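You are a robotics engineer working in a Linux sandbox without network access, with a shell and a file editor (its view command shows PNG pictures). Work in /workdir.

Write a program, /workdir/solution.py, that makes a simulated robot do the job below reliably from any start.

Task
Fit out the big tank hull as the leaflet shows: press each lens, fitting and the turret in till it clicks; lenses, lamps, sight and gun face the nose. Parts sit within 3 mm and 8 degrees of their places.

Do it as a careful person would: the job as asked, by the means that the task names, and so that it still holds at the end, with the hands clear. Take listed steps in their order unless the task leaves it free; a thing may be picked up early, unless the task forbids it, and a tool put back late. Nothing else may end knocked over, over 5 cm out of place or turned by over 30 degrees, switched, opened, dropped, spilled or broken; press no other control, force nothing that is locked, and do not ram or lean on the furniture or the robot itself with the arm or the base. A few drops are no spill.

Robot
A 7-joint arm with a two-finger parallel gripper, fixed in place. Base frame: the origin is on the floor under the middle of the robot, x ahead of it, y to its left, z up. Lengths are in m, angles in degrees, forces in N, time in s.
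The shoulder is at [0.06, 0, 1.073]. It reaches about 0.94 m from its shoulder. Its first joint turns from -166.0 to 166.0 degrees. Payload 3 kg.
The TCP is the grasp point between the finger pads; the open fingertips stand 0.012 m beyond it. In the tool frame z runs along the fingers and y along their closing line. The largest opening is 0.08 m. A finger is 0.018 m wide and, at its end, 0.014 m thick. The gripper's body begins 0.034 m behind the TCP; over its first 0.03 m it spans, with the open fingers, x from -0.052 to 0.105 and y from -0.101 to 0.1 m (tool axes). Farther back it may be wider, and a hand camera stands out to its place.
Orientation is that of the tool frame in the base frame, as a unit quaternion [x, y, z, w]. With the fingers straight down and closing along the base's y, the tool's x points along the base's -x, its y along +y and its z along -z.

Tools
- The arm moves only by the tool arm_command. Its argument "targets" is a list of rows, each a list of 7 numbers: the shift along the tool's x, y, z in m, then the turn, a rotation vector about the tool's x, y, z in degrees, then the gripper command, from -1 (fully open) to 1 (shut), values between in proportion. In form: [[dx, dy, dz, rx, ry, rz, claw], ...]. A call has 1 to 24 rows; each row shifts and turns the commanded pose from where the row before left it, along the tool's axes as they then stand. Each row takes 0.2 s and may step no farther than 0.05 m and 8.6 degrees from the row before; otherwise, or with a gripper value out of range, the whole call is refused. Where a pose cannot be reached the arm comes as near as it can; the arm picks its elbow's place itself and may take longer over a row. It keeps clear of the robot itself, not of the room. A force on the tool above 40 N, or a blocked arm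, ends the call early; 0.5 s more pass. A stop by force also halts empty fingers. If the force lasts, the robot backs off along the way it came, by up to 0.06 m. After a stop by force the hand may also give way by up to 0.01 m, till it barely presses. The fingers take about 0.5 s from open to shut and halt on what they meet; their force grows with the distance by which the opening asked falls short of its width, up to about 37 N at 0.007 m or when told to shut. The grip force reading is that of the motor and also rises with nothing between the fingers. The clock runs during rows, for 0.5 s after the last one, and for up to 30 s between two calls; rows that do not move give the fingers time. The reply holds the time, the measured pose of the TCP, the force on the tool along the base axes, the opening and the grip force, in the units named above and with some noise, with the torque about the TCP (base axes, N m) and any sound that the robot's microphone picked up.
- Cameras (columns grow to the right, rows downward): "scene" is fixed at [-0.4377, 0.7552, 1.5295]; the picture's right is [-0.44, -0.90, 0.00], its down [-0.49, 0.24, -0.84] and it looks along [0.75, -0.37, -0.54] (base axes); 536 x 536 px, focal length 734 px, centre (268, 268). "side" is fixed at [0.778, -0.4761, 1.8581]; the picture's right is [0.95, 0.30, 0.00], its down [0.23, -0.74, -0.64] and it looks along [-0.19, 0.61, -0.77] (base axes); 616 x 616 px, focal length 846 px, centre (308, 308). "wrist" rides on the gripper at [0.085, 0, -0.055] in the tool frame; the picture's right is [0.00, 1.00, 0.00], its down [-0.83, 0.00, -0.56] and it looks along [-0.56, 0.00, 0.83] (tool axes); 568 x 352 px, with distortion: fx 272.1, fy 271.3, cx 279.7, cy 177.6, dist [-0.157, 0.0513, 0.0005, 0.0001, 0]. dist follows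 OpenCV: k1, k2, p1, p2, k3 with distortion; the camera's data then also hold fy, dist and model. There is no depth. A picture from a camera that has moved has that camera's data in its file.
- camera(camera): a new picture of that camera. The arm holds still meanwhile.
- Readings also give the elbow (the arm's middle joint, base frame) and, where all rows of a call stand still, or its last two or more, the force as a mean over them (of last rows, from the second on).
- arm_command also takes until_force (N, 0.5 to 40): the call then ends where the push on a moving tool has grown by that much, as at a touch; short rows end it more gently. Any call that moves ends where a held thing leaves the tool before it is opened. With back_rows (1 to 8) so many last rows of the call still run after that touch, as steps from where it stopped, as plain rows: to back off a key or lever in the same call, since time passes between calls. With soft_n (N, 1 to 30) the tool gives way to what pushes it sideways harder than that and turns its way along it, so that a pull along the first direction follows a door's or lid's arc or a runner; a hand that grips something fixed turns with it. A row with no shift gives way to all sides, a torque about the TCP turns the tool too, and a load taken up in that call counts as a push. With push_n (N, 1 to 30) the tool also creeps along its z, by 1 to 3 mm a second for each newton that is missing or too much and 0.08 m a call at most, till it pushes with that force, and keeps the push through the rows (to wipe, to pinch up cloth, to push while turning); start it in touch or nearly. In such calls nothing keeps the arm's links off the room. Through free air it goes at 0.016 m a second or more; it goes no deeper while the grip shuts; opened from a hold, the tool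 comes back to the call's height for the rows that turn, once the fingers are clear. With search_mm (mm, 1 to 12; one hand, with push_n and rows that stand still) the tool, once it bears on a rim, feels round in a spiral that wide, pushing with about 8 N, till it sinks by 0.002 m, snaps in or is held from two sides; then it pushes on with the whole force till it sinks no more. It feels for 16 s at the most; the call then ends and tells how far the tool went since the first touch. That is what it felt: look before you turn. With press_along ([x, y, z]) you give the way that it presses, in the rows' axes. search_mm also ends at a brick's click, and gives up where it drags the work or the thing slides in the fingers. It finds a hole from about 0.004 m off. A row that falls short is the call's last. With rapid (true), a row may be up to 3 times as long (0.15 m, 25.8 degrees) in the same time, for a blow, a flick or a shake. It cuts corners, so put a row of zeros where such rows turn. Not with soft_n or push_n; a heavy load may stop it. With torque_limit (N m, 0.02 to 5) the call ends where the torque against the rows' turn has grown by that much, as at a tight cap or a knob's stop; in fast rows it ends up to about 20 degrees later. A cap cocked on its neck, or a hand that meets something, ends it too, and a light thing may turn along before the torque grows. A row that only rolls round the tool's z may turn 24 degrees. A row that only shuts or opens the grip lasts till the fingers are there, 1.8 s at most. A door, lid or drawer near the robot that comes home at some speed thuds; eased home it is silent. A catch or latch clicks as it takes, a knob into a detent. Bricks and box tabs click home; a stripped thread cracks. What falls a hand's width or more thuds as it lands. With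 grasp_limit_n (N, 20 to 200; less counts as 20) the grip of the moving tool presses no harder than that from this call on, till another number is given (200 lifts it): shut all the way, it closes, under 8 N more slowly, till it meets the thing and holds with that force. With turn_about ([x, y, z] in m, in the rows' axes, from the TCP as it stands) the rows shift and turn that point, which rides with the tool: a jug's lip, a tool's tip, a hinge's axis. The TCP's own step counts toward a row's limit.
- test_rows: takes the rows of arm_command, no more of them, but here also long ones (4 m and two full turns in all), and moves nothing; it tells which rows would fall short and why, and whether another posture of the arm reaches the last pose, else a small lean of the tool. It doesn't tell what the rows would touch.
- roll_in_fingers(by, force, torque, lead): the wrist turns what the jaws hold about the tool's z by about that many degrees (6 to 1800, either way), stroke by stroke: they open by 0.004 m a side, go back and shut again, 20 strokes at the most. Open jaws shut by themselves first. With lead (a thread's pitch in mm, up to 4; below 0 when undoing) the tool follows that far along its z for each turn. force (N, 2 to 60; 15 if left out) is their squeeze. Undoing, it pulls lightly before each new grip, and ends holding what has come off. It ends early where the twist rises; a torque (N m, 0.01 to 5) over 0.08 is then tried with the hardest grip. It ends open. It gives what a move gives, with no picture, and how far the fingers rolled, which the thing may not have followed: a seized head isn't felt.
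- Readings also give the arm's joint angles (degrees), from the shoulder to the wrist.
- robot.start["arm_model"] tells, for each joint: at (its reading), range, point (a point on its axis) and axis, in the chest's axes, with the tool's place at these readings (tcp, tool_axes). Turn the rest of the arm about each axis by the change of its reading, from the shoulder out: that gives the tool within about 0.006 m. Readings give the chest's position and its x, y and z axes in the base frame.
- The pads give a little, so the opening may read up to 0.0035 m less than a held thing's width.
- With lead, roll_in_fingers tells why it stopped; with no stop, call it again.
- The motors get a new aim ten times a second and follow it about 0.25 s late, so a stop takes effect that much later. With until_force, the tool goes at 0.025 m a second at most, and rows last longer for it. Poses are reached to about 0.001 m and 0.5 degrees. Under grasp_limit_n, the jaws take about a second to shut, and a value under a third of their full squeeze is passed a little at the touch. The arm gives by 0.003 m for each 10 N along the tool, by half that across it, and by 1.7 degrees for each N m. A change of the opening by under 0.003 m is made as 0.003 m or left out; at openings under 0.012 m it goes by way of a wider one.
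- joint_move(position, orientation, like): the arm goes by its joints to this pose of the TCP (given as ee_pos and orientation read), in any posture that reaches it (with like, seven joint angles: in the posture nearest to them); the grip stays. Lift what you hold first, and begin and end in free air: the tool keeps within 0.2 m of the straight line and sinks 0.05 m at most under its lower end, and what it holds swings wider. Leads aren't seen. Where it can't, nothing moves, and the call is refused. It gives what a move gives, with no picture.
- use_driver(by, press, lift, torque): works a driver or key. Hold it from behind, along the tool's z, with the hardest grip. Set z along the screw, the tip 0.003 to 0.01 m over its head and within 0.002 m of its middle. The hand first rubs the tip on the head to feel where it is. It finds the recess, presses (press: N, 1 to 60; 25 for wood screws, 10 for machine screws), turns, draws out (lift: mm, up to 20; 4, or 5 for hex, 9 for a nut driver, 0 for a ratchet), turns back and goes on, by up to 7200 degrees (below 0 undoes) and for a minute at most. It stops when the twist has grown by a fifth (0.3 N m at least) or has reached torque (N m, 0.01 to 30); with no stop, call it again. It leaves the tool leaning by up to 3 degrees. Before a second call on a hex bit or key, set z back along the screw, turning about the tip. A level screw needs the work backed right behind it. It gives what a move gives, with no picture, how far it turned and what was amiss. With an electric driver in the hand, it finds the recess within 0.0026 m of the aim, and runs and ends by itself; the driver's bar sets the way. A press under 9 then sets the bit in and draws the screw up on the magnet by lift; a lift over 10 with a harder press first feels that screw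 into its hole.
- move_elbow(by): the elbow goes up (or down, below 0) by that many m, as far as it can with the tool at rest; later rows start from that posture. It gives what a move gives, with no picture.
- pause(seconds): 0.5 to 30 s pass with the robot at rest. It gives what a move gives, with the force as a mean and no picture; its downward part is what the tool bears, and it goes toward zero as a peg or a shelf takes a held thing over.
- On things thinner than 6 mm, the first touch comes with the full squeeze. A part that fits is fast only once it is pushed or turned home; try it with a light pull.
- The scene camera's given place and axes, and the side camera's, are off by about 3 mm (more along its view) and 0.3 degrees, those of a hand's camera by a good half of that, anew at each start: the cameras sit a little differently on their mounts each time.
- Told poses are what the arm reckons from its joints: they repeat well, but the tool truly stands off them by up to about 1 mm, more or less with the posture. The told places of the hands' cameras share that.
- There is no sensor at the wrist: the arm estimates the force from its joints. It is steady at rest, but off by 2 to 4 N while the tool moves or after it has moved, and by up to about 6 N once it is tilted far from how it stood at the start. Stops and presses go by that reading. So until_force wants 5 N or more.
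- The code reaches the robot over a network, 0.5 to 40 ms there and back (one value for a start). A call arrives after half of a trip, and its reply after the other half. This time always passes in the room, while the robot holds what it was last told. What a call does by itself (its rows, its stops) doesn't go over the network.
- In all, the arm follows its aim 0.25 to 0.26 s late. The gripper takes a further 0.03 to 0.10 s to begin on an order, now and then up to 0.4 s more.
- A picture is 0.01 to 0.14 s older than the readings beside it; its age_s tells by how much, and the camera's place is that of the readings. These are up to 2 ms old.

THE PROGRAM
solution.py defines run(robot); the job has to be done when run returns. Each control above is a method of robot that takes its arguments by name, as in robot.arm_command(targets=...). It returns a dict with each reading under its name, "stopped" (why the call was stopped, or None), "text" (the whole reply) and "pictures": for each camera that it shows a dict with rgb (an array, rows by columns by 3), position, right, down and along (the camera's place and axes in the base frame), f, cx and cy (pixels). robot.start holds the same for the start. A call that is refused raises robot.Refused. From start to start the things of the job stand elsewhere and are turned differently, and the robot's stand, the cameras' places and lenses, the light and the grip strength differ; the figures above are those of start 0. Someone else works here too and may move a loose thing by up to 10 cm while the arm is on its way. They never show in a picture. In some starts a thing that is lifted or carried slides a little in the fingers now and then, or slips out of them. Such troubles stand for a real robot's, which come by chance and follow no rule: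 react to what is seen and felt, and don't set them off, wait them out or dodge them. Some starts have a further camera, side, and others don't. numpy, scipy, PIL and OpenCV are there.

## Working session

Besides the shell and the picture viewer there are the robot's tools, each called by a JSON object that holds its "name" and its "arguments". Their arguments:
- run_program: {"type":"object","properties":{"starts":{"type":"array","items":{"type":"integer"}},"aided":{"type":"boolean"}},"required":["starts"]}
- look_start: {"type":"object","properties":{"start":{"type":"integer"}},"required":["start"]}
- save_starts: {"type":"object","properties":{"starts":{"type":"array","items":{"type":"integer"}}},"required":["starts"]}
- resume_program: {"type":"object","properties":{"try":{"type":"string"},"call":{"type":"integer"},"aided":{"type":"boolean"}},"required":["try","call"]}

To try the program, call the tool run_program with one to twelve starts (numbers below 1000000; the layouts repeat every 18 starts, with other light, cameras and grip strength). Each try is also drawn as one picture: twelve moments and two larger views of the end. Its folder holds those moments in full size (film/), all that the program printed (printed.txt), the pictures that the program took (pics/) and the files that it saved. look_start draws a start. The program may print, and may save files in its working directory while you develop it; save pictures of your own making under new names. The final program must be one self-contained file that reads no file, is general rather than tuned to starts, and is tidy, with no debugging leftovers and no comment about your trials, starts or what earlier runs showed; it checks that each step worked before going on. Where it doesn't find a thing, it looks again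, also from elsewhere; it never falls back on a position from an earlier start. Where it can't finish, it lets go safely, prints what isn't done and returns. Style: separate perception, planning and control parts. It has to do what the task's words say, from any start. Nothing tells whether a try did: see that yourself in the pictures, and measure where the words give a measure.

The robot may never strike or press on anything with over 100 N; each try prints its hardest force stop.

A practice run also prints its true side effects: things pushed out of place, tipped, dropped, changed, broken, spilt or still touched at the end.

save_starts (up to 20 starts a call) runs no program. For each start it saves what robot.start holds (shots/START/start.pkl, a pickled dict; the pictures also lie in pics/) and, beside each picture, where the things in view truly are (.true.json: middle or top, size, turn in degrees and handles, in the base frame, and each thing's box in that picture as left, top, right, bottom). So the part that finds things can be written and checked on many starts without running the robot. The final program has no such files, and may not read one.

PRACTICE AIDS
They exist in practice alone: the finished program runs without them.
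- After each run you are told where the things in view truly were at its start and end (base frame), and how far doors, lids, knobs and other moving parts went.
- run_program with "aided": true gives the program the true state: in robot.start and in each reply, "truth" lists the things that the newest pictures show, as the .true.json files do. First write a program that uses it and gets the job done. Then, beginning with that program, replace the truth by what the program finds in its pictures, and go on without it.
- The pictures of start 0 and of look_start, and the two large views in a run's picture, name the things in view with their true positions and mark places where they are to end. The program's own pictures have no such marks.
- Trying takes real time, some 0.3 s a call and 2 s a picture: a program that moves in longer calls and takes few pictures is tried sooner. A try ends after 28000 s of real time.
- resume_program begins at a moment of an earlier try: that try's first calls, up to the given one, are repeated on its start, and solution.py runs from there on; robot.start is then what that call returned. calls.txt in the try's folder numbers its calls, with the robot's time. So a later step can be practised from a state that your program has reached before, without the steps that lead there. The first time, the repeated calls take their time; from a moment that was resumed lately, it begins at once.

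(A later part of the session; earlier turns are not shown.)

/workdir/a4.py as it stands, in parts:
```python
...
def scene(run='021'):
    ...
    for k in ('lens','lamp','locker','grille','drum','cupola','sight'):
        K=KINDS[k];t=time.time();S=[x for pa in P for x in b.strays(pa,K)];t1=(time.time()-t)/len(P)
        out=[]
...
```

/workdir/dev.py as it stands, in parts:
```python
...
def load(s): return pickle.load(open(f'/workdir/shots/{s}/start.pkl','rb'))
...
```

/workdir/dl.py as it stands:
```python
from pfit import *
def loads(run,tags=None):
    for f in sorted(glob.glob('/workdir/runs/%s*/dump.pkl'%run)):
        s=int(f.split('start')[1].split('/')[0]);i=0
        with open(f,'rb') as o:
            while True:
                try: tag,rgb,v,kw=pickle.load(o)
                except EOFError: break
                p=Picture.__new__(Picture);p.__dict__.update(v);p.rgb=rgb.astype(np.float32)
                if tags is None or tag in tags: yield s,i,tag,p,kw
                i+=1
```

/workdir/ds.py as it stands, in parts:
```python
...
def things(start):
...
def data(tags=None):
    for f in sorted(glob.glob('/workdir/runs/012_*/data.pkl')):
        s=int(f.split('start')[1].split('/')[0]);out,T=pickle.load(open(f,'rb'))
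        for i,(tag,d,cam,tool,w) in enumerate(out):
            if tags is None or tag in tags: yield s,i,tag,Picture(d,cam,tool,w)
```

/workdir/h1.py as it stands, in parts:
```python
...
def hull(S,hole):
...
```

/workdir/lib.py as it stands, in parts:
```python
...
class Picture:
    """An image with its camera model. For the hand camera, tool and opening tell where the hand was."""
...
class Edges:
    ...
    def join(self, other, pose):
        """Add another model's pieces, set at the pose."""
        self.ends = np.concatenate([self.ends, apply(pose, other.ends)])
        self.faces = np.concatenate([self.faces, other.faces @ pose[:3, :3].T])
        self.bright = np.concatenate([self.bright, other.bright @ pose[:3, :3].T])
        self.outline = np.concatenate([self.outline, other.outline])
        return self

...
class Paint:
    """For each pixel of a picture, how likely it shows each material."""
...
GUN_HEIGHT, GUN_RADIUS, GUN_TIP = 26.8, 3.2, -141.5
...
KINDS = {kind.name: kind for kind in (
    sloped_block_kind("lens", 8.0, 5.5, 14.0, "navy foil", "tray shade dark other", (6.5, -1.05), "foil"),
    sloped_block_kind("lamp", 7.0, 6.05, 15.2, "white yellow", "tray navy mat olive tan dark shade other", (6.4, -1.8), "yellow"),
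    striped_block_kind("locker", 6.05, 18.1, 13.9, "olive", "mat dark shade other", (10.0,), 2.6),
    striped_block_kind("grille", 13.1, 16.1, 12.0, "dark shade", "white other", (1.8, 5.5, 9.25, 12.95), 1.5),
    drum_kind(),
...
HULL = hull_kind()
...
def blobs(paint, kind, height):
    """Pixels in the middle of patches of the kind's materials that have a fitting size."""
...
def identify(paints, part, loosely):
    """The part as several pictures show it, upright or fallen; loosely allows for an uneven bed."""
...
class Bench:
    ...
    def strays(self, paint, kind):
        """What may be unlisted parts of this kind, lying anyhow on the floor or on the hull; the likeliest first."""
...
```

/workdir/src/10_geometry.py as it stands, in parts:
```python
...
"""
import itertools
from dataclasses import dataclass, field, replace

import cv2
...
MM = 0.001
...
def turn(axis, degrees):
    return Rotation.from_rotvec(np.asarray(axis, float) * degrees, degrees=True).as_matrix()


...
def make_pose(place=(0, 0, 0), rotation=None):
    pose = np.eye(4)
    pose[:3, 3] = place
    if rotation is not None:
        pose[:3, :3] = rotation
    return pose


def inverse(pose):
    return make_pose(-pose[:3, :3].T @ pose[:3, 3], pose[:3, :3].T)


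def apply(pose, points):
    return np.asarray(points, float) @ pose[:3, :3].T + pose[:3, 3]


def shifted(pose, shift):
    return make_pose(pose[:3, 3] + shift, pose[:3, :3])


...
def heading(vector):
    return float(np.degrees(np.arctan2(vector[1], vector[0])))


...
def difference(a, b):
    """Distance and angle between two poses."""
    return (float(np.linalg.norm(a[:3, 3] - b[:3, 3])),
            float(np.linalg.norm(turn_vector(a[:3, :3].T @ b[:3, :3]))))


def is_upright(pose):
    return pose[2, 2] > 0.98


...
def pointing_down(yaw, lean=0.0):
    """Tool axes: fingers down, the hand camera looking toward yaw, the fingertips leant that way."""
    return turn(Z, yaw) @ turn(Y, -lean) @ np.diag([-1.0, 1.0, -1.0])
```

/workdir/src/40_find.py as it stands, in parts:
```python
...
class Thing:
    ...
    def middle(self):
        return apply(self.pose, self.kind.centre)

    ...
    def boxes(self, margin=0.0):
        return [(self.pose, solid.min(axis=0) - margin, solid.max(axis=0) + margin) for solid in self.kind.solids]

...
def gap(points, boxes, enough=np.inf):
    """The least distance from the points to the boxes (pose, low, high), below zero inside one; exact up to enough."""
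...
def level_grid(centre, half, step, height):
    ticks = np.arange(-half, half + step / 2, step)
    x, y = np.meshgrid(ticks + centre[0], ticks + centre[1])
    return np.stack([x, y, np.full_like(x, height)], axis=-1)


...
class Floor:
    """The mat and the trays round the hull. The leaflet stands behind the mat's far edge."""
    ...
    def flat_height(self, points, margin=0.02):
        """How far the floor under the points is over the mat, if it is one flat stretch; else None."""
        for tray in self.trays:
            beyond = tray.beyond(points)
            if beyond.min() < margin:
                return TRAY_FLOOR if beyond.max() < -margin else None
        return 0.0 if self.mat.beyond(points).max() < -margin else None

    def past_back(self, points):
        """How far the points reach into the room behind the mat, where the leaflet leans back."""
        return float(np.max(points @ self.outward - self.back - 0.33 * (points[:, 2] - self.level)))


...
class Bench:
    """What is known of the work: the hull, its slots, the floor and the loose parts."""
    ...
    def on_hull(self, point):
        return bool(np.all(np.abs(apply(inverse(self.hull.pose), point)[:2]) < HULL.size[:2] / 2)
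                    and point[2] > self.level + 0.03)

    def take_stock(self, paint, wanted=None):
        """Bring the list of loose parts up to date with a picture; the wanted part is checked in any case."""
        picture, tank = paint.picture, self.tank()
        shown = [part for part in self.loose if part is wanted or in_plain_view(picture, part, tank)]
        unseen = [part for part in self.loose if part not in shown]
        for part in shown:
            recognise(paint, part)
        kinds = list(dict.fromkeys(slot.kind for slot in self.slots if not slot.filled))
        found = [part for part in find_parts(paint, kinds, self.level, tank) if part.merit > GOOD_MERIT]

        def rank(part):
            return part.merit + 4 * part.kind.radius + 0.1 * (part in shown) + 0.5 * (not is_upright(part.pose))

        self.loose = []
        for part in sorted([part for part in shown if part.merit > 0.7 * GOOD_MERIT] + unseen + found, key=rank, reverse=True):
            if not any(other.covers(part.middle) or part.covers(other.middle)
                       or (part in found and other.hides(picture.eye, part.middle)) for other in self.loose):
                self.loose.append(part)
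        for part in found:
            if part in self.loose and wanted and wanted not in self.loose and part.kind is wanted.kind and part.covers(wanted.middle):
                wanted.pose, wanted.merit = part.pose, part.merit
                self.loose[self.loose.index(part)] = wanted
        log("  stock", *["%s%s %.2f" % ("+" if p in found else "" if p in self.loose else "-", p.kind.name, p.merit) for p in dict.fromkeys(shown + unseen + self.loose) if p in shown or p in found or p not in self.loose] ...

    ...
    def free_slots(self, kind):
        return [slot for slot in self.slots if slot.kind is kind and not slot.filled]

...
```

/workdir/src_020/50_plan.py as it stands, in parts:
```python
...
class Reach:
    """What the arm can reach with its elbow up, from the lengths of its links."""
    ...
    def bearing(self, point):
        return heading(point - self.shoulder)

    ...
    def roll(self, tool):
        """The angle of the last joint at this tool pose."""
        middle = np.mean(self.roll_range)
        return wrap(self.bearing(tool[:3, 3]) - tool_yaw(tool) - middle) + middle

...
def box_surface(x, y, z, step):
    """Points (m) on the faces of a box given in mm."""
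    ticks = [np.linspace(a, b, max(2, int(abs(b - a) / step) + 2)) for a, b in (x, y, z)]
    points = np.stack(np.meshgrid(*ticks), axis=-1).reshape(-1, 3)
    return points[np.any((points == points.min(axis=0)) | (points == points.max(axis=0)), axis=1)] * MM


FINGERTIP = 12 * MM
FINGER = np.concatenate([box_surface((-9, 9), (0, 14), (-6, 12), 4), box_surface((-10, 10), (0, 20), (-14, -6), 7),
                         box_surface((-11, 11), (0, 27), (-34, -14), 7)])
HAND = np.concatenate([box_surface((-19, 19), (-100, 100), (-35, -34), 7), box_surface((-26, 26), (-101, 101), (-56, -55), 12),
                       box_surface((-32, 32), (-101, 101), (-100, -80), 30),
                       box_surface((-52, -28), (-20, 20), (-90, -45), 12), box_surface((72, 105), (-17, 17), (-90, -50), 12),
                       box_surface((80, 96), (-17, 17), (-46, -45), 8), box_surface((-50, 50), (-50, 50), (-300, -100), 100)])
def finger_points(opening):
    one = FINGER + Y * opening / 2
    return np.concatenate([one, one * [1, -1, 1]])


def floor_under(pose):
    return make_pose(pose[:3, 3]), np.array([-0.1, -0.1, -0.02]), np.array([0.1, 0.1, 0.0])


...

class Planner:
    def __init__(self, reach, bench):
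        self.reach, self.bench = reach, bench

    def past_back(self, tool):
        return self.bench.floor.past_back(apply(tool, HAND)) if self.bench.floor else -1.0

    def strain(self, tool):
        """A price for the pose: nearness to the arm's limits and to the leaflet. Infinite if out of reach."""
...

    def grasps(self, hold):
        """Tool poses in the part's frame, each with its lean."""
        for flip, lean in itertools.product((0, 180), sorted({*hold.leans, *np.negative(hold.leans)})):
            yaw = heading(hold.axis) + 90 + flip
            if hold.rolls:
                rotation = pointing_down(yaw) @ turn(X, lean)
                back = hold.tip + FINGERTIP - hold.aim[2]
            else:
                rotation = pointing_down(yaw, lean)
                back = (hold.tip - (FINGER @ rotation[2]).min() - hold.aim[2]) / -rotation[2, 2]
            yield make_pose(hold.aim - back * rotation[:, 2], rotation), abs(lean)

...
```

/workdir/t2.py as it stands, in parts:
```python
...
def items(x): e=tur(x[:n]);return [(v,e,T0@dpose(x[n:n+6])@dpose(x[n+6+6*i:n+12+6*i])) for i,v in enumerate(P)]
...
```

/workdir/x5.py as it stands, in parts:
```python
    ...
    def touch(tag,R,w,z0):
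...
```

```bash
cd /workdir && python - <<'E'
def sub(f,a,b,n=1):
    s=open(f).read(); assert s.count(a)>=1,(f,a); open(f,'w').write(s.replace(a,b,n))
def cut(f,a,b,new):
    s=open(f).read(); i=s.index(a); j=s.index(b,i) if b else len(s); open(f,'w').write(s[:i]+new+s[j:])
f='src/50_plan.py'
cut(f,'def floor_under(','class Planner','''def outer_points(part):
    return np.concatenate([apply(pose, box_surface(*zip(low / MM, high / MM), 8)) for pose, low, high in part.boxes()])


def floor_under(part):
    place = [*part.middle[:2], part.body[:, 2].min()]
    return make_pose(place), np.array([-0.1, -0.1, -0.02]), np.array([0.1, 0.1, 0.0])


@dataclass(eq=False)
class Hold:
    """A way to pinch a part."""
    axis: np.ndarray        # the level line along which the fingers close
    width: float
    aim: np.ndarray         # the tool's z passes through this point
    tip: float              # height of the fingertips
    price: float = 0.0
    leans: tuple = (0, 7, 14, 20, 26, 31)
    rolls: bool = False     # the part is round between the fingers, so the hand leans toward either finger
    presses: bool = True    # the part can be pressed home in this hold
    slack: float = 0.0      # by how much the width may differ, as the part gives way to the fingers

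    def placed(self, pose):
        return replace(self, axis=pose[:3, :3] @ self.axis, aim=apply(pose, self.aim), tip=pose[2, 3] + self.tip)

    def tools(self):
        """The tool's poses, each with its lean."""
        for flip, lean in itertools.product((0, 180), sorted({*self.leans, *np.negative(self.leans)})):
            yaw = heading(self.axis) + 90 + flip
            if self.rolls:
                rotation = pointing_down(yaw) @ turn(X, lean)
                back = self.tip + FINGERTIP - self.aim[2]
            else:
                rotation = pointing_down(yaw, lean)
                back = (self.tip - (FINGER @ rotation[2]).min() - self.aim[2]) / -rotation[2, 2]
            yield make_pose(self.aim - back * rotation[:, 2], rotation), abs(lean)


def make_hold(axis, width, aim, tip, **options):
    return Hold(axis, width * MM, np.array(aim, float) * MM, tip * MM, **options)


def block_holds(name):
    """Across the block, low or higher up, and lengthwise; a sloping face leaves only a low hold for carrying."""
    width, length, _ = KINDS[name].size / MM
    lengthwise = (make_hold(Y, length, (0, 0, 17), 2.0, price=6.0, presses=False) if KINDS[name].mark
                  else make_hold(Y, length, (0, 0, 17), 6.2))
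    return [make_hold(X, width, (0, 0, 17), 6.2), make_hold(X, width, (0, 0, 18), 7.8, price=9.0), lengthwise]


HOLDS = {name: block_holds(name) for name in ("lens", "lamp", "locker", "grille", "sight")}
HOLDS["drum"] = [make_hold(X, 30.4, (0, 0, 18), 10.0), make_hold(X, 30.4, (0, 0, 19), 12.5, price=5.0),
                 make_hold(Y, 16.9, (0, 0, 12.7), 8.7, price=4.0, leans=(0, 5, 10, 14), rolls=True)]
HOLDS["turret"] = [make_hold(X, 54.3, (0, 0, 40), 27.8, leans=(0, 7)),
                   make_hold(X, 54.5, (0, 0, 38), 25.6, leans=(14, 20, 26, 31)),
                   make_hold(X, 2 * GUN_RADIUS, (0, -58, GUN_HEIGHT), 17.0, presses=False)]
HOLDS["cupola"] = [make_hold(turn(Z, angle) @ X, 19.0, (0, 0, 14), 2.8) for angle in (0, 45, 90, 135)]


def usual_holds(part):
    return [hold.placed(part.pose) for hold in HOLDS[part.kind.name]]


def makeshift_holds(part, skews=(0, 15, -15, 30, -30), offsets=(0, 6, -6), leans=(0, 14, 26, 35)):
    """Holds for carrying a small part that has fallen or is hemmed in: also askew and off its middle."""
    body, holds = part.body, []
    foot, height = body[:, 2].min(), np.ptp(body[:, 2])
    axes = [axis for axis in part.pose[:3, :3].T if abs(axis[2]) < 0.6 and len(part.kind.solids) == 1]
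    tips = {2 * MM, max(2 * MM, height - 11 * MM), height - 6 * MM}
    for axis, skew, offset, tip in itertools.product(axes, skews, offsets, sorted(tips)):
        line = turn(Z, heading(axis) + skew) @ X
        width = np.ptp(body @ line)
        aim = np.array([*part.middle[:2], foot + tip + 11 * MM]) + offset * MM * np.cross(Z, line)
        price = 20 + 0.6 * abs(skew) + 2 * abs(offset) + 30 * abs(axis[2]) + 8 * (tip > height - 7 * MM)
        holds.append(Hold(line, width, aim, foot + tip, price, leans, presses=False,
                          slack=width - np.ptp(body @ axis) + 1.5 * MM))
    return holds


@dataclass(eq=False)
class Grasp:
    hold: Hold
    tool: np.ndarray        # the tool's pose in the part's frame
    opening: float          # that of the fingers before they shut
    cost: float


@dataclass(eq=False)
class Transfer:
    """How a part is taken and where it is brought."""
    part: Thing
    grasp: Grasp
    goal: np.ndarray
    turn: np.ndarray        # which of its like poses the part takes at the goal
    leaving: float          # the opening for letting go
    cost: float


@dataclass(eq=False)
class Load:
    """A part in the fingers."""
    part: Thing             # with the pose from which it was taken
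    grasp: Grasp
    held: np.ndarray        # its pose in the tool frame
    width: float
    picture: Picture        # how it looked when freshly gripped

    def corners(self):
        return apply(self.held, self.part.kind.corners)

    def tool_for(self, pose):
        return pose @ inverse(self.held)


def cheapest(options):
    return min((option for option in options if option), key=lambda option: option.cost, default=None)


''')
cut(f,'    def grasps(self, hold):',None,'''    def crowding(self, tool, obstacles):
        """A price for the nearness of the hand's body to the floor and the obstacles. Infinite if it may touch."""
        hand = apply(tool, HAND)
        hand = hand[hand[:, 2] < self.bench.level + 0.11]
        if not len(hand):
            return 0.0
        room = min(gap(hand, obstacles, 4 * MM), hand[:, 2].min() - self.bench.level - 0.01)
        return np.inf if room < 1.5 * MM else 100.0 * (room < 4 * MM)

    def price(self, tool, obstacles):
        price = self.strain(tool) + 0.02 * abs(self.reach.roll(tool))
        return price + self.crowding(tool, obstacles) if np.isfinite(price) else price

    @staticmethod
    def free_opening(tool, width, plays, margin, obstacles):
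        """The widest opening, with one of these plays a side, at which the fingers keep the margin; or None."""
        for opening in (min(width + 2 * play * MM, 0.08) for play in plays):
            fingers = apply(tool, np.concatenate([finger_points(width), finger_points(opening)]))
            if gap(fingers, obstacles, margin) >= margin:
                return opening
        return None

    def grasps(self, part, holds):
        """The grasps by which the hand can get at the part, the cheapest first."""
        obstacles, grasps = self.bench.obstacles(but=part) + [floor_under(part)], []
        for hold in holds:
            for tool, lean in hold.tools():
                failures = sum(abs(tool[:3, 1] @ failed[:3, 1]) > 0.98 and difference(tool, failed)[0] < 0.01
                               for failed in part.failed_grasps)
                cost = hold.price + 0.35 * lean + 40 * failures + self.price(tool, obstacles)
                opening = np.isfinite(cost) and self.free_opening(tool, hold.width, (8, 5, 3), 1.5 * MM, obstacles)
                if opening:
                    grasps.append(Grasp(hold, inverse(part.pose) @ tool, opening, cost))
        return sorted(grasps, key=lambda grasp: grasp.cost)

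    def transfer(self, part, grasps, goal, turns=(0,)):
        """The cheapest way to bring the part to the goal in one of these grasps, or None."""
        obstacles = self.bench.obstacles(but=part)
        options = [(grasp.cost + self.price(goal @ turned @ grasp.tool, obstacles), grasp, turned)
                   for grasp in grasps for turned in (make_pose(rotation=turn(Z, angle)) for angle in turns)]
        for cost, grasp, turned in sorted((option for option in options if np.isfinite(option[0])), key=lambda option: option[0]):
            tool, width = goal @ turned @ grasp.tool, grasp.hold.width
            narrow = self.free_opening(shifted(tool, 1.5 * MM * Z), width, (1.5,), 0.2 * MM, obstacles)
            if narrow:
                wide = self.free_opening(tool, width, (4,), 2 * MM, obstacles)
                return Transfer(part, grasp, goal, turned, wide or narrow, cost)
        return None

    def fitting(self, part, slot):
        """The way to press the part into the slot straight from where it stands, or None."""
        if not self.bench.stands_ready(part):
            return None
        grasps = self.grasps(part, [hold for hold in usual_holds(part) if hold.presses])
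        return self.transfer(part, grasps, self.bench.seat(slot), part.kind.turns[::1 + len(part.kind.turns) // 12])

    def tipping(self, part):
        """The way to tip a part that lies on the floor onto its foot, or a quarter turn nearer to that; or None."""
        if is_upright(part.pose) or self.bench.on_hull(part.middle):
            return None
        up, options = part.pose[:3, 2], []
        holds = [hold for hold in makeshift_holds(part, (0,), (0,), (26, 31, 36, 42)) if abs(hold.axis @ up) < 0.5]
        grasps = self.grasps(part, holds)
        for twist in (0, 45, -45, 90, -90) if grasps else ():
            for place in itertools.islice(self.free_places(part, twist), 1):
                for grasp, short in itertools.product(grasps, (0, 10, 20)):
                    line = (place @ grasp.tool)[:3, 1]
                    angle = np.degrees(np.arctan2(np.cross(place[:3, 2], Z) @ line, place[2, 2]))
                    angle = np.sign(angle) * (min(abs(angle), 90) - short)
                    tipped = Thing(part.kind, make_pose(rotation=turn(line, angle) @ place[:3, :3]))
                    tool, floor = tipped.pose @ grasp.tool, Thing(part.kind, place).body[:, 2].min()
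                    lowest = min(tipped.body[:, 2].min(), apply(tool, FINGER)[:, 2].min() - 4.5 * MM)
                    if tool[2, 2] < -np.cos(np.radians(45)):
                        goal = shifted(tipped.pose, [*(apply(place, part.kind.centre) - tipped.middle)[:2], floor - lowest])
                        price = 0.7 * short + 0.05 * abs(twist) + (tipped.body[:, 2].min() - lowest) / MM
                        options.append(self.transfer(part, [replace(grasp, cost=grasp.cost + price)], goal))
        return cheapest(options)

    def free_places(self, part, twist):
        """Poses of the part, turned by the twist, on free flat floor in easy reach, the nearest first."""
        obstacles = self.bench.obstacles(but=part)
        turned = Thing(part.kind, make_pose(rotation=turn(Z, twist) @ part.pose[:3, :3]))
        turned.pose = shifted(turned.pose, -turned.body[:, 2].min() * Z)
        body, points = turned.body, outer_points(turned)

        def price(place):
            radius = self.reach.radius(place)
            return np.linalg.norm(place - part.place) + 3 * max(0.0, radius - 0.77, 0.52 - radius)

        for place in sorted(level_grid(part.place, 0.24, 0.02, self.bench.level).reshape(-1, 3), key=price):
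            height = self.bench.floor.flat_height(place + body[body[:, 2] < 5 * MM])
            if height is not None:
                place = place + height * Z
                if gap(place + body, obstacles, 0.022) > 0.022 and gap(place + points, obstacles, 6 * MM) > 6 * MM:
                    yield shifted(turned.pose, place)

    def relocation(self, part, later_cost, twists):
        """The cheapest way to set the part down at a free place, or None. later_cost prices the part as it is there."""
        usual = self.bench.stands_ready(part)
        for holds in ([usual_holds(part)] if usual else []) + [makeshift_holds(part)]:
            grasps, options = self.grasps(part, holds)[:60], []
            for twist in twists if grasps else ():
                for pose in itertools.islice(self.free_places(part, twist), 0, 48, 2):
                    transfer = self.transfer(part, grasps, pose)
                    if transfer:
                        with self.bench.supposing(part, pose):
                            transfer.cost += later_cost() + 0.05 * abs(twist)
                        if np.isfinite(transfer.cost):
                            options.append(transfer)
                            break
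            if options:
                return cheapest(options)
        return None

    def staging(self, part, slot):
        """The way to bring the part to a place where its next step can be taken, or None."""
        def later_cost():
            step = self.fitting(part, slot) or self.tipping(part)
            return step.cost if step else np.inf
        if self.bench.on_hull(part.middle):
            return self.relocation(part, lambda: 0.0, (0, 45, -45))
        return self.relocation(part, later_cost, (0, 45, -45) if is_upright(part.pose) else (0, 45, -45, 90, -90))

    def clearing(self, part):
        """The way to move the nearest of the part's neighbours away from it, or None."""
        def distance(other):
            return gap(outer_points(other), part.boxes())
        for other in sorted((other for other in self.bench.loose if other is not part), key=distance):
            if distance(other) < 0.035:
                transfer = self.relocation(other, lambda: 0.0 if distance(other) > 0.04 else np.inf, (0, 45, -45))
                if transfer:
                    return transfer
        return None

    def thumb(self, slot):
        """The tool's pose with the shut fingertips on top of the part in this slot, or None."""
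        seat = self.bench.seat(slot)
        top = apply(seat, slot.kind.crown)
        obstacles = [box for box in self.bench.obstacles() if gap(top[None], [box]) > 4 * MM]
        options = []
        for yaw, lean in itertools.product(heading(seat[:3, 1]) + np.arange(0, 360, 90), (0, 8, 16)):
            rotation = pointing_down(yaw, lean)
            tool = make_pose(top - rotation @ [9 * MM * (lean > 0), 0.0, FINGERTIP], rotation)
            if self.free_opening(tool, 0.0, (0,), 0.5 * MM, obstacles) is not None:
                options.append((self.price(tool, obstacles) + lean, tool))
        cost, tool = min(options, key=lambda option: option[0], default=(np.inf, None))
        return tool if np.isfinite(cost) else None
''')
sub('src/10_geometry.py','import itertools\n','import itertools\nfrom contextlib import contextmanager\n')
sub('src/40_find.py','''    def take_stock(''','''    def stands_ready(self, part):
        return is_upright(part.pose) and not self.on_hull(part.middle)

    @staticmethod
    @contextmanager
    def supposing(part, pose):
        """For a moment, take the part to be at this pose."""
        real, part.pose = part.pose, pose
        try:
            yield
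        finally:
            part.pose = real

    def take_stock(''')
E
./build.sh; cat > t6.py <<'E'
from ds import *
import time,sys
def setup(s):
    st0=dev.load(s);r=Reach(st0);b=Bench();T=things(s);b.hull=Thing(HULL,[P for k,P in T if k=='hull'][0])
    pics=[x[3] for x in data() if x[0]%18==s%18] or [Picture(p) for n,p in st0['pictures'].items() if n!='wrist']
    b.floor=Floor([Paint(x) for x in pics],b.hull,r.bearing(b.hull.place));b.loose=[Thing(KINDS[k],P) for k,P in T if k!='hull']
    b.level=b.hull.place[2]
    return r,b,Planner(r,b)
def near_slot(b,part): return min(b.free_slots(part.kind),key=lambda x:np.linalg.norm(b.seat(x)[:3,3]-part.place))
if __name__=='__main__':
 for s in range(0,18):
    r,b,pl=setup(s);out=[];t=time.time()
    for k in dict.fromkeys(x.kind for x in b.slots):
        for part in sorted([x for x in b.loose if x.kind is k],key=lambda x:-r.radius(x.place)):
            slot=near_slot(b,part)
            tr=pl.fitting(part,slot);txt=''
            if tr is None:
                st=pl.staging(part,slot);txt='S(%s)'%(st and '%.0f t%.0f w%.0f c%.0f'%(np.linalg.norm(st.goal[:3,3]-part.place)*1e3,difference(st.goal,part.pose)[1],st.grasp.hold.width*1e3,st.cost))
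                if st: part.pose=st.goal;tr=pl.fitting(part,slot)
            if tr:
                G=b.seat(slot)@tr.turn@tr.grasp.tool
                txt+='w%.0f l%.0f'%(tr.grasp.hold.width*1e3,np.degrees(np.arccos(min(1,-G[2,2]))))+(' c%.0f'%tr.cost if tr.cost>6 else '')+(' WALL%.0f'%(pl.past_back(G)*1e3) if pl.past_back(G)>0 else '')
            if txt[:1]=='S' or not tr or tr.cost>16: out.append(k.name[:3]+' '+txt)
            slot.filled=True;b.loose.remove(part)
    print(s,'%.0fs'%(time.time()-t),'|'.join(out))
E
export OMP_NUM_THREADS=1; (timeout 560 python a4.py 102 105 108 110 > a4a.txt 2>&1 &) ; timeout 500 python t6.py; sleep 200; cat a4a.txt
```

```text
0 1s 
1 1s dru w17 l5 c18
2 1s tur w54 l31 c18
3 1s 
4 1s dru w30 l20 c31|tur S(120 t0 w6 c20)w54 l0 c7
5 1s dru w17 l5 c21 WALL21|tur S(113 t0 w6 c12)w54 l0
6 1s dru w17 l10 c16
7 1s dru w30 l31 c23|dru w17 l5 c42 WALL35|tur S(122 t0 w6 c13)w54 l0
8 1s 
9 1s tur S(113 t0 w6 c9)w54 l0
10 5s len S(0 t45 w16 c7)w16 l0|lam S(0 t45 w14 c8)w14 l0|dru w17 l14 c21|tur S(82 t45 w6 c12)w54 l0|sig S(0 t45 w14 c8)w14 l0
11 1s dru w30 l26 c129|tur S(126 t0 w6 c18)w54 l0
12 1s dru w17 l5 c22 WALL21
13 1s dru w30 l31 c25|tur w54 l26 c30
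14 1s dru w17 l5 c22|tur w54 l26 c16
15 2s lam S(0 t45 w14 c8)w14 l0|tur w54 l26 c19
16 1s dru w17 l5 c53 WALL18
17 1s tur w54 l31 c23
```

```bash
cd /workdir; cat a4a.txt; pgrep -af a4.py; ls -la src
```

```text
total 120
drwxr-xr-x  2 agent agent  4096 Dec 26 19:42 .
drwxr-xr-x 10 agent agent  4096 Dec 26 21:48 ..
-rw-r--r--  1 agent agent  2147 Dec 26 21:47 10_geometry.py
-rw-r--r--  1 agent agent 12077 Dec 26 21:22 20_edges.py
-rw-r--r--  1 agent agent  6170 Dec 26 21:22 25_colours.py
-rw-r--r--  1 agent agent 14046 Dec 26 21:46 30_kit.py
-rw-r--r--  1 agent agent 21621 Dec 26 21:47 40_find.py
-rw-r--r--  1 agent agent 21002 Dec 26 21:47 50_plan.py
-rw-r--r--  1 agent agent  4988 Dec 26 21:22 60_arm.py
-rw-r--r--  1 agent agent 13636 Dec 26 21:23 70_job.py
```

```bash
cd /workdir && export OMP_NUM_THREADS=1 && cat > a5.py <<'E'
from a4 import *
t=time.time()
for s,b,P,T in scene():
    print('load',time.time()-t,flush=True)
    for k in ('lens','lamp','locker','grille','drum','cupola','sight'):
        t=time.time();n=len(list(blobs(P[0],KINDS[k],b.level+.025)));S=b.strays(P[0],KINDS[k]);print(k,n,len(S),'%.1f'%(time.time()-t),flush=True)
    t=time.time();S=b.strays(P[0],KINDS['lens']);identify(P[:3],S[0],True);print(time.time()-t)
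    break
E
timeout 500 python a5.py
```

```text
load 4.55250096321106
lens 8 5 3.3
lamp 8 5 2.9
locker 15 6 3.3
grille 13 2 2.4
drum 3 2 0.5
cupola 17 7 3.8
sight 15 1 3.6
5.7696661949157715
```

```bash
cd /workdir && export OMP_NUM_THREADS=1 && sed -i 's/for pa in P for x in b.strays(pa,K)\]/for pa in P[:9]+P[16:18] for x in b.strays(pa,K)]/; s/txt=.t%d%s n%d.%(x.get(.tilt.,0),.H. if c\[2\]>.78 else ..,len(near))/near.sort(key=lambda y:-y.merit);txt="t%d%s n%d %.2f"%(x.get("tilt",0),"H" if c[2]>.78 else "",len(near),near[0].merit if near else 0)/' a4.py && (timeout 1500 python -u a4.py 102 105 > a4a.txt 2>&1 &) ; timeout 1500 python -u a4.py 108 110 > a4b.txt 2>&1; while pgrep -f a4.py >/dev/null; do sleep 3; done; cat a4a.txt a4b.txt
```

```text
102 lens t90 n8 0.72 -> t90 m0.63 e0.9 | t164H n0 0.00  false ['0.49', '0.40', '0.40', '0.39', '0.37', '0.36', '0.35', '0.34', '0.34', '0.33', '0.33', '0.31', '0.30', '0.30', '0.29'] 1.2s
102 lamp t0 n1 0.72 -> t0 m0.64 e0.7 | t0 n1 0.78 -> t0 m0.67 e1.1  false ['0.57H', '0.49', '0.46H', '0.46H', '0.45H', '0.36H', '0.33H', '0.30H', '0.29H', '0.29H', '0.29H', '0.28H'] 1.1s
102 locker t0 n5 0.91 -> t0 m0.67 e1.8 | t0 n6 0.95 -> t0 m0.91 e1.1  false ['0.49', '0.44H', '0.44', '0.42', '0.41', '0.40H', '0.37', '0.36', '0.36', '0.35', '0.32', '0.31', '0.31H', '0.31', '0.30', '0.30', '0.30', '0.30', '0.30', '0.29', '0.29'] 1.7s
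102 grille t0 n4 0.77 -> t180 m0.57 e4.4 | t0 n8 0.84 -> t0 m0.71 e0.6  false ['0.61H', '0.43H', '0.40H'] 1.0s
102 drum t0 n5 0.77 -> t0 m0.53 e1.6 | t90 n5 0.91 -> t90 m0.66 e1.3  false ['0.30'] 0.1s
102 cupola t0 n4 0.57 -> t0 m0.78 e0.5  false ['0.55H', '0.53', '0.48H', '0.47', '0.46', '0.43', '0.41', '0.40', '0.40', '0.40H', '0.38', '0.37', '0.37', '0.36H', '0.35', '0.35', '0.33', '0.32', '0.32H', '0.32', '0.32', '0.31'] 1.6s
102 sight t0 n2 0.63 -> t0 m0.69 e1.5  false ['0.34'] 1.8s
105 lens t90 n5 0.64 -> t90 m0.54 e0.4 | t0H n5 0.65 -> t1 m0.51 e0.6  false ['0.39', '0.35', '0.33', '0.32', '0.30', '0.30', '0.30', '0.29', '0.29', '0.29'] 1.6s
105 lamp t0 n5 0.68 -> t0 m0.71 e0.4 | t0 n3 0.81 -> t0 m0.69 e0.6  false ['0.64H', '0.51H', '0.44', '0.43', '0.38H', '0.37H', '0.36', '0.33H', '0.31'] 1.6s
105 locker t69H n3 0.66 -> t110 m0.84 e1.1 | t0 n2 0.80 -> t0 m0.75 e1.8  false ['0.61', '0.38', '0.34', '0.34', '0.30', '0.29'] 1.3s
105 grille t0 n4 0.85 -> t0 m0.59 e0.6 | t0 n7 0.91 -> t0 m0.89 e0.9  false ['0.62H', '0.50H', '0.36'] 1.0s
105 drum t82 n7 0.91 -> t82 m0.70 e0.4 | t90 n8 0.74 -> t90 m0.57 e1.0  false [] 0.2s
105 cupola t90 n1 0.48 -> t90 m0.68 e0.4  false ['0.45', '0.42', '0.37', '0.35', '0.34', '0.32', '0.31'] 1.0s
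105 sight t0 n6 0.83 -> t0 m0.67 e0.2  false ['0.39H'] 1.5s
108 lens t0 n4 0.76 -> t0 m0.74 e0.8 | t90 n5 0.67 -> t90 m0.61 e1.1  false ['0.38', '0.37', '0.36', '0.33', '0.32', '0.31', '0.30', '0.29', '0.29'] 1.0s
108 lamp t0 n2 0.59 -> t0 m0.77 e0.7 | t0 n6 0.86 -> t0 m0.79 e1.5  false ['0.69H', '0.64', '0.60H', '0.57H', '0.47', '0.45H', '0.43H', '0.40H', '0.39', '0.38', '0.37H', '0.36H', '0.36', '0.32', '0.32H', '0.31H', '0.29'] 2.4s
108 locker t90 n5 0.66 -> t90 m0.63 e1.0 | t0 n5 0.88 -> t0 m0.78 e0.5  false ['0.36H', '0.36', '0.35', '0.35', '0.33', '0.32', '0.30', '0.29H', '0.29'] 1.4s
108 grille t0 n3 0.84 -> t0 m0.77 e1.0 | t0H n8 0.79 -> t1 m0.80 e1.2  false ['0.57H', '0.56H', '0.30', '0.29'] 1.0s
108 drum t0 n1 0.86 -> t0 m0.71 e1.3 | t82 n6 0.88 -> t82 m0.65 e1.1  false [] 0.1s
108 cupola t0H n9 0.78 -> t0 m0.64 e1.2  false ['0.53H', '0.47', '0.46', '0.44', '0.40H', '0.40H', '0.39H', '0.37', '0.37', '0.37', '0.36H', '0.32', '0.30H', '0.30', '0.28H'] 1.5s
108 sight t0 n5 0.66 -> t0 m0.58 e0.9  false ['0.34', '0.28'] 1.5s
110 lens t0 n3 0.80 -> t0 m0.70 e0.9 | t0 n2 0.82 -> t0 m0.68 e0.8  false ['0.40', '0.36', '0.35', '0.33', '0.33', '0.32', '0.31', '0.31', '0.31'] 0.8s
110 lamp t67H n4 0.70 -> t68 m0.69 e0.3 | t90 n1 0.80 -> t90 m0.71 e1.3  false ['0.59H', '0.58H', '0.55H', '0.48', '0.46H', '0.40H', '0.38', '0.35H', '0.29', '0.29'] 1.3s
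110 locker t0 n5 0.93 -> t0 m0.92 e0.4 | t0 n4 0.94 -> t0 m0.71 e1.9  false ['0.40', '0.36', '0.35', '0.32', '0.31', '0.29H', '0.29', '0.28'] 1.3s
110 grille t0 n3 0.85 -> t0 m0.72 e1.6 | t0 n7 0.87 -> t0 m0.70 e0.5  false ['0.74', '0.58H', '0.46H', '0.37'] 0.8s
110 drum t82 n3 0.73 -> t0 m0.59 e1.6 | t82 n6 0.83 -> t82 m0.71 e1.6  false [] 0.1s
110 cupola t90 n1 0.66 -> t90 m0.53 e1.1  false ['0.49H', '0.47H', '0.46', '0.45', '0.45', '0.40', '0.39H', '0.34', '0.34H', '0.32', '0.30'] 1.1s
110 sight t0 n1 0.72 -> t0 m0.70 e0.6  false ['0.40', '0.36', '0.31'] 1.5s
```

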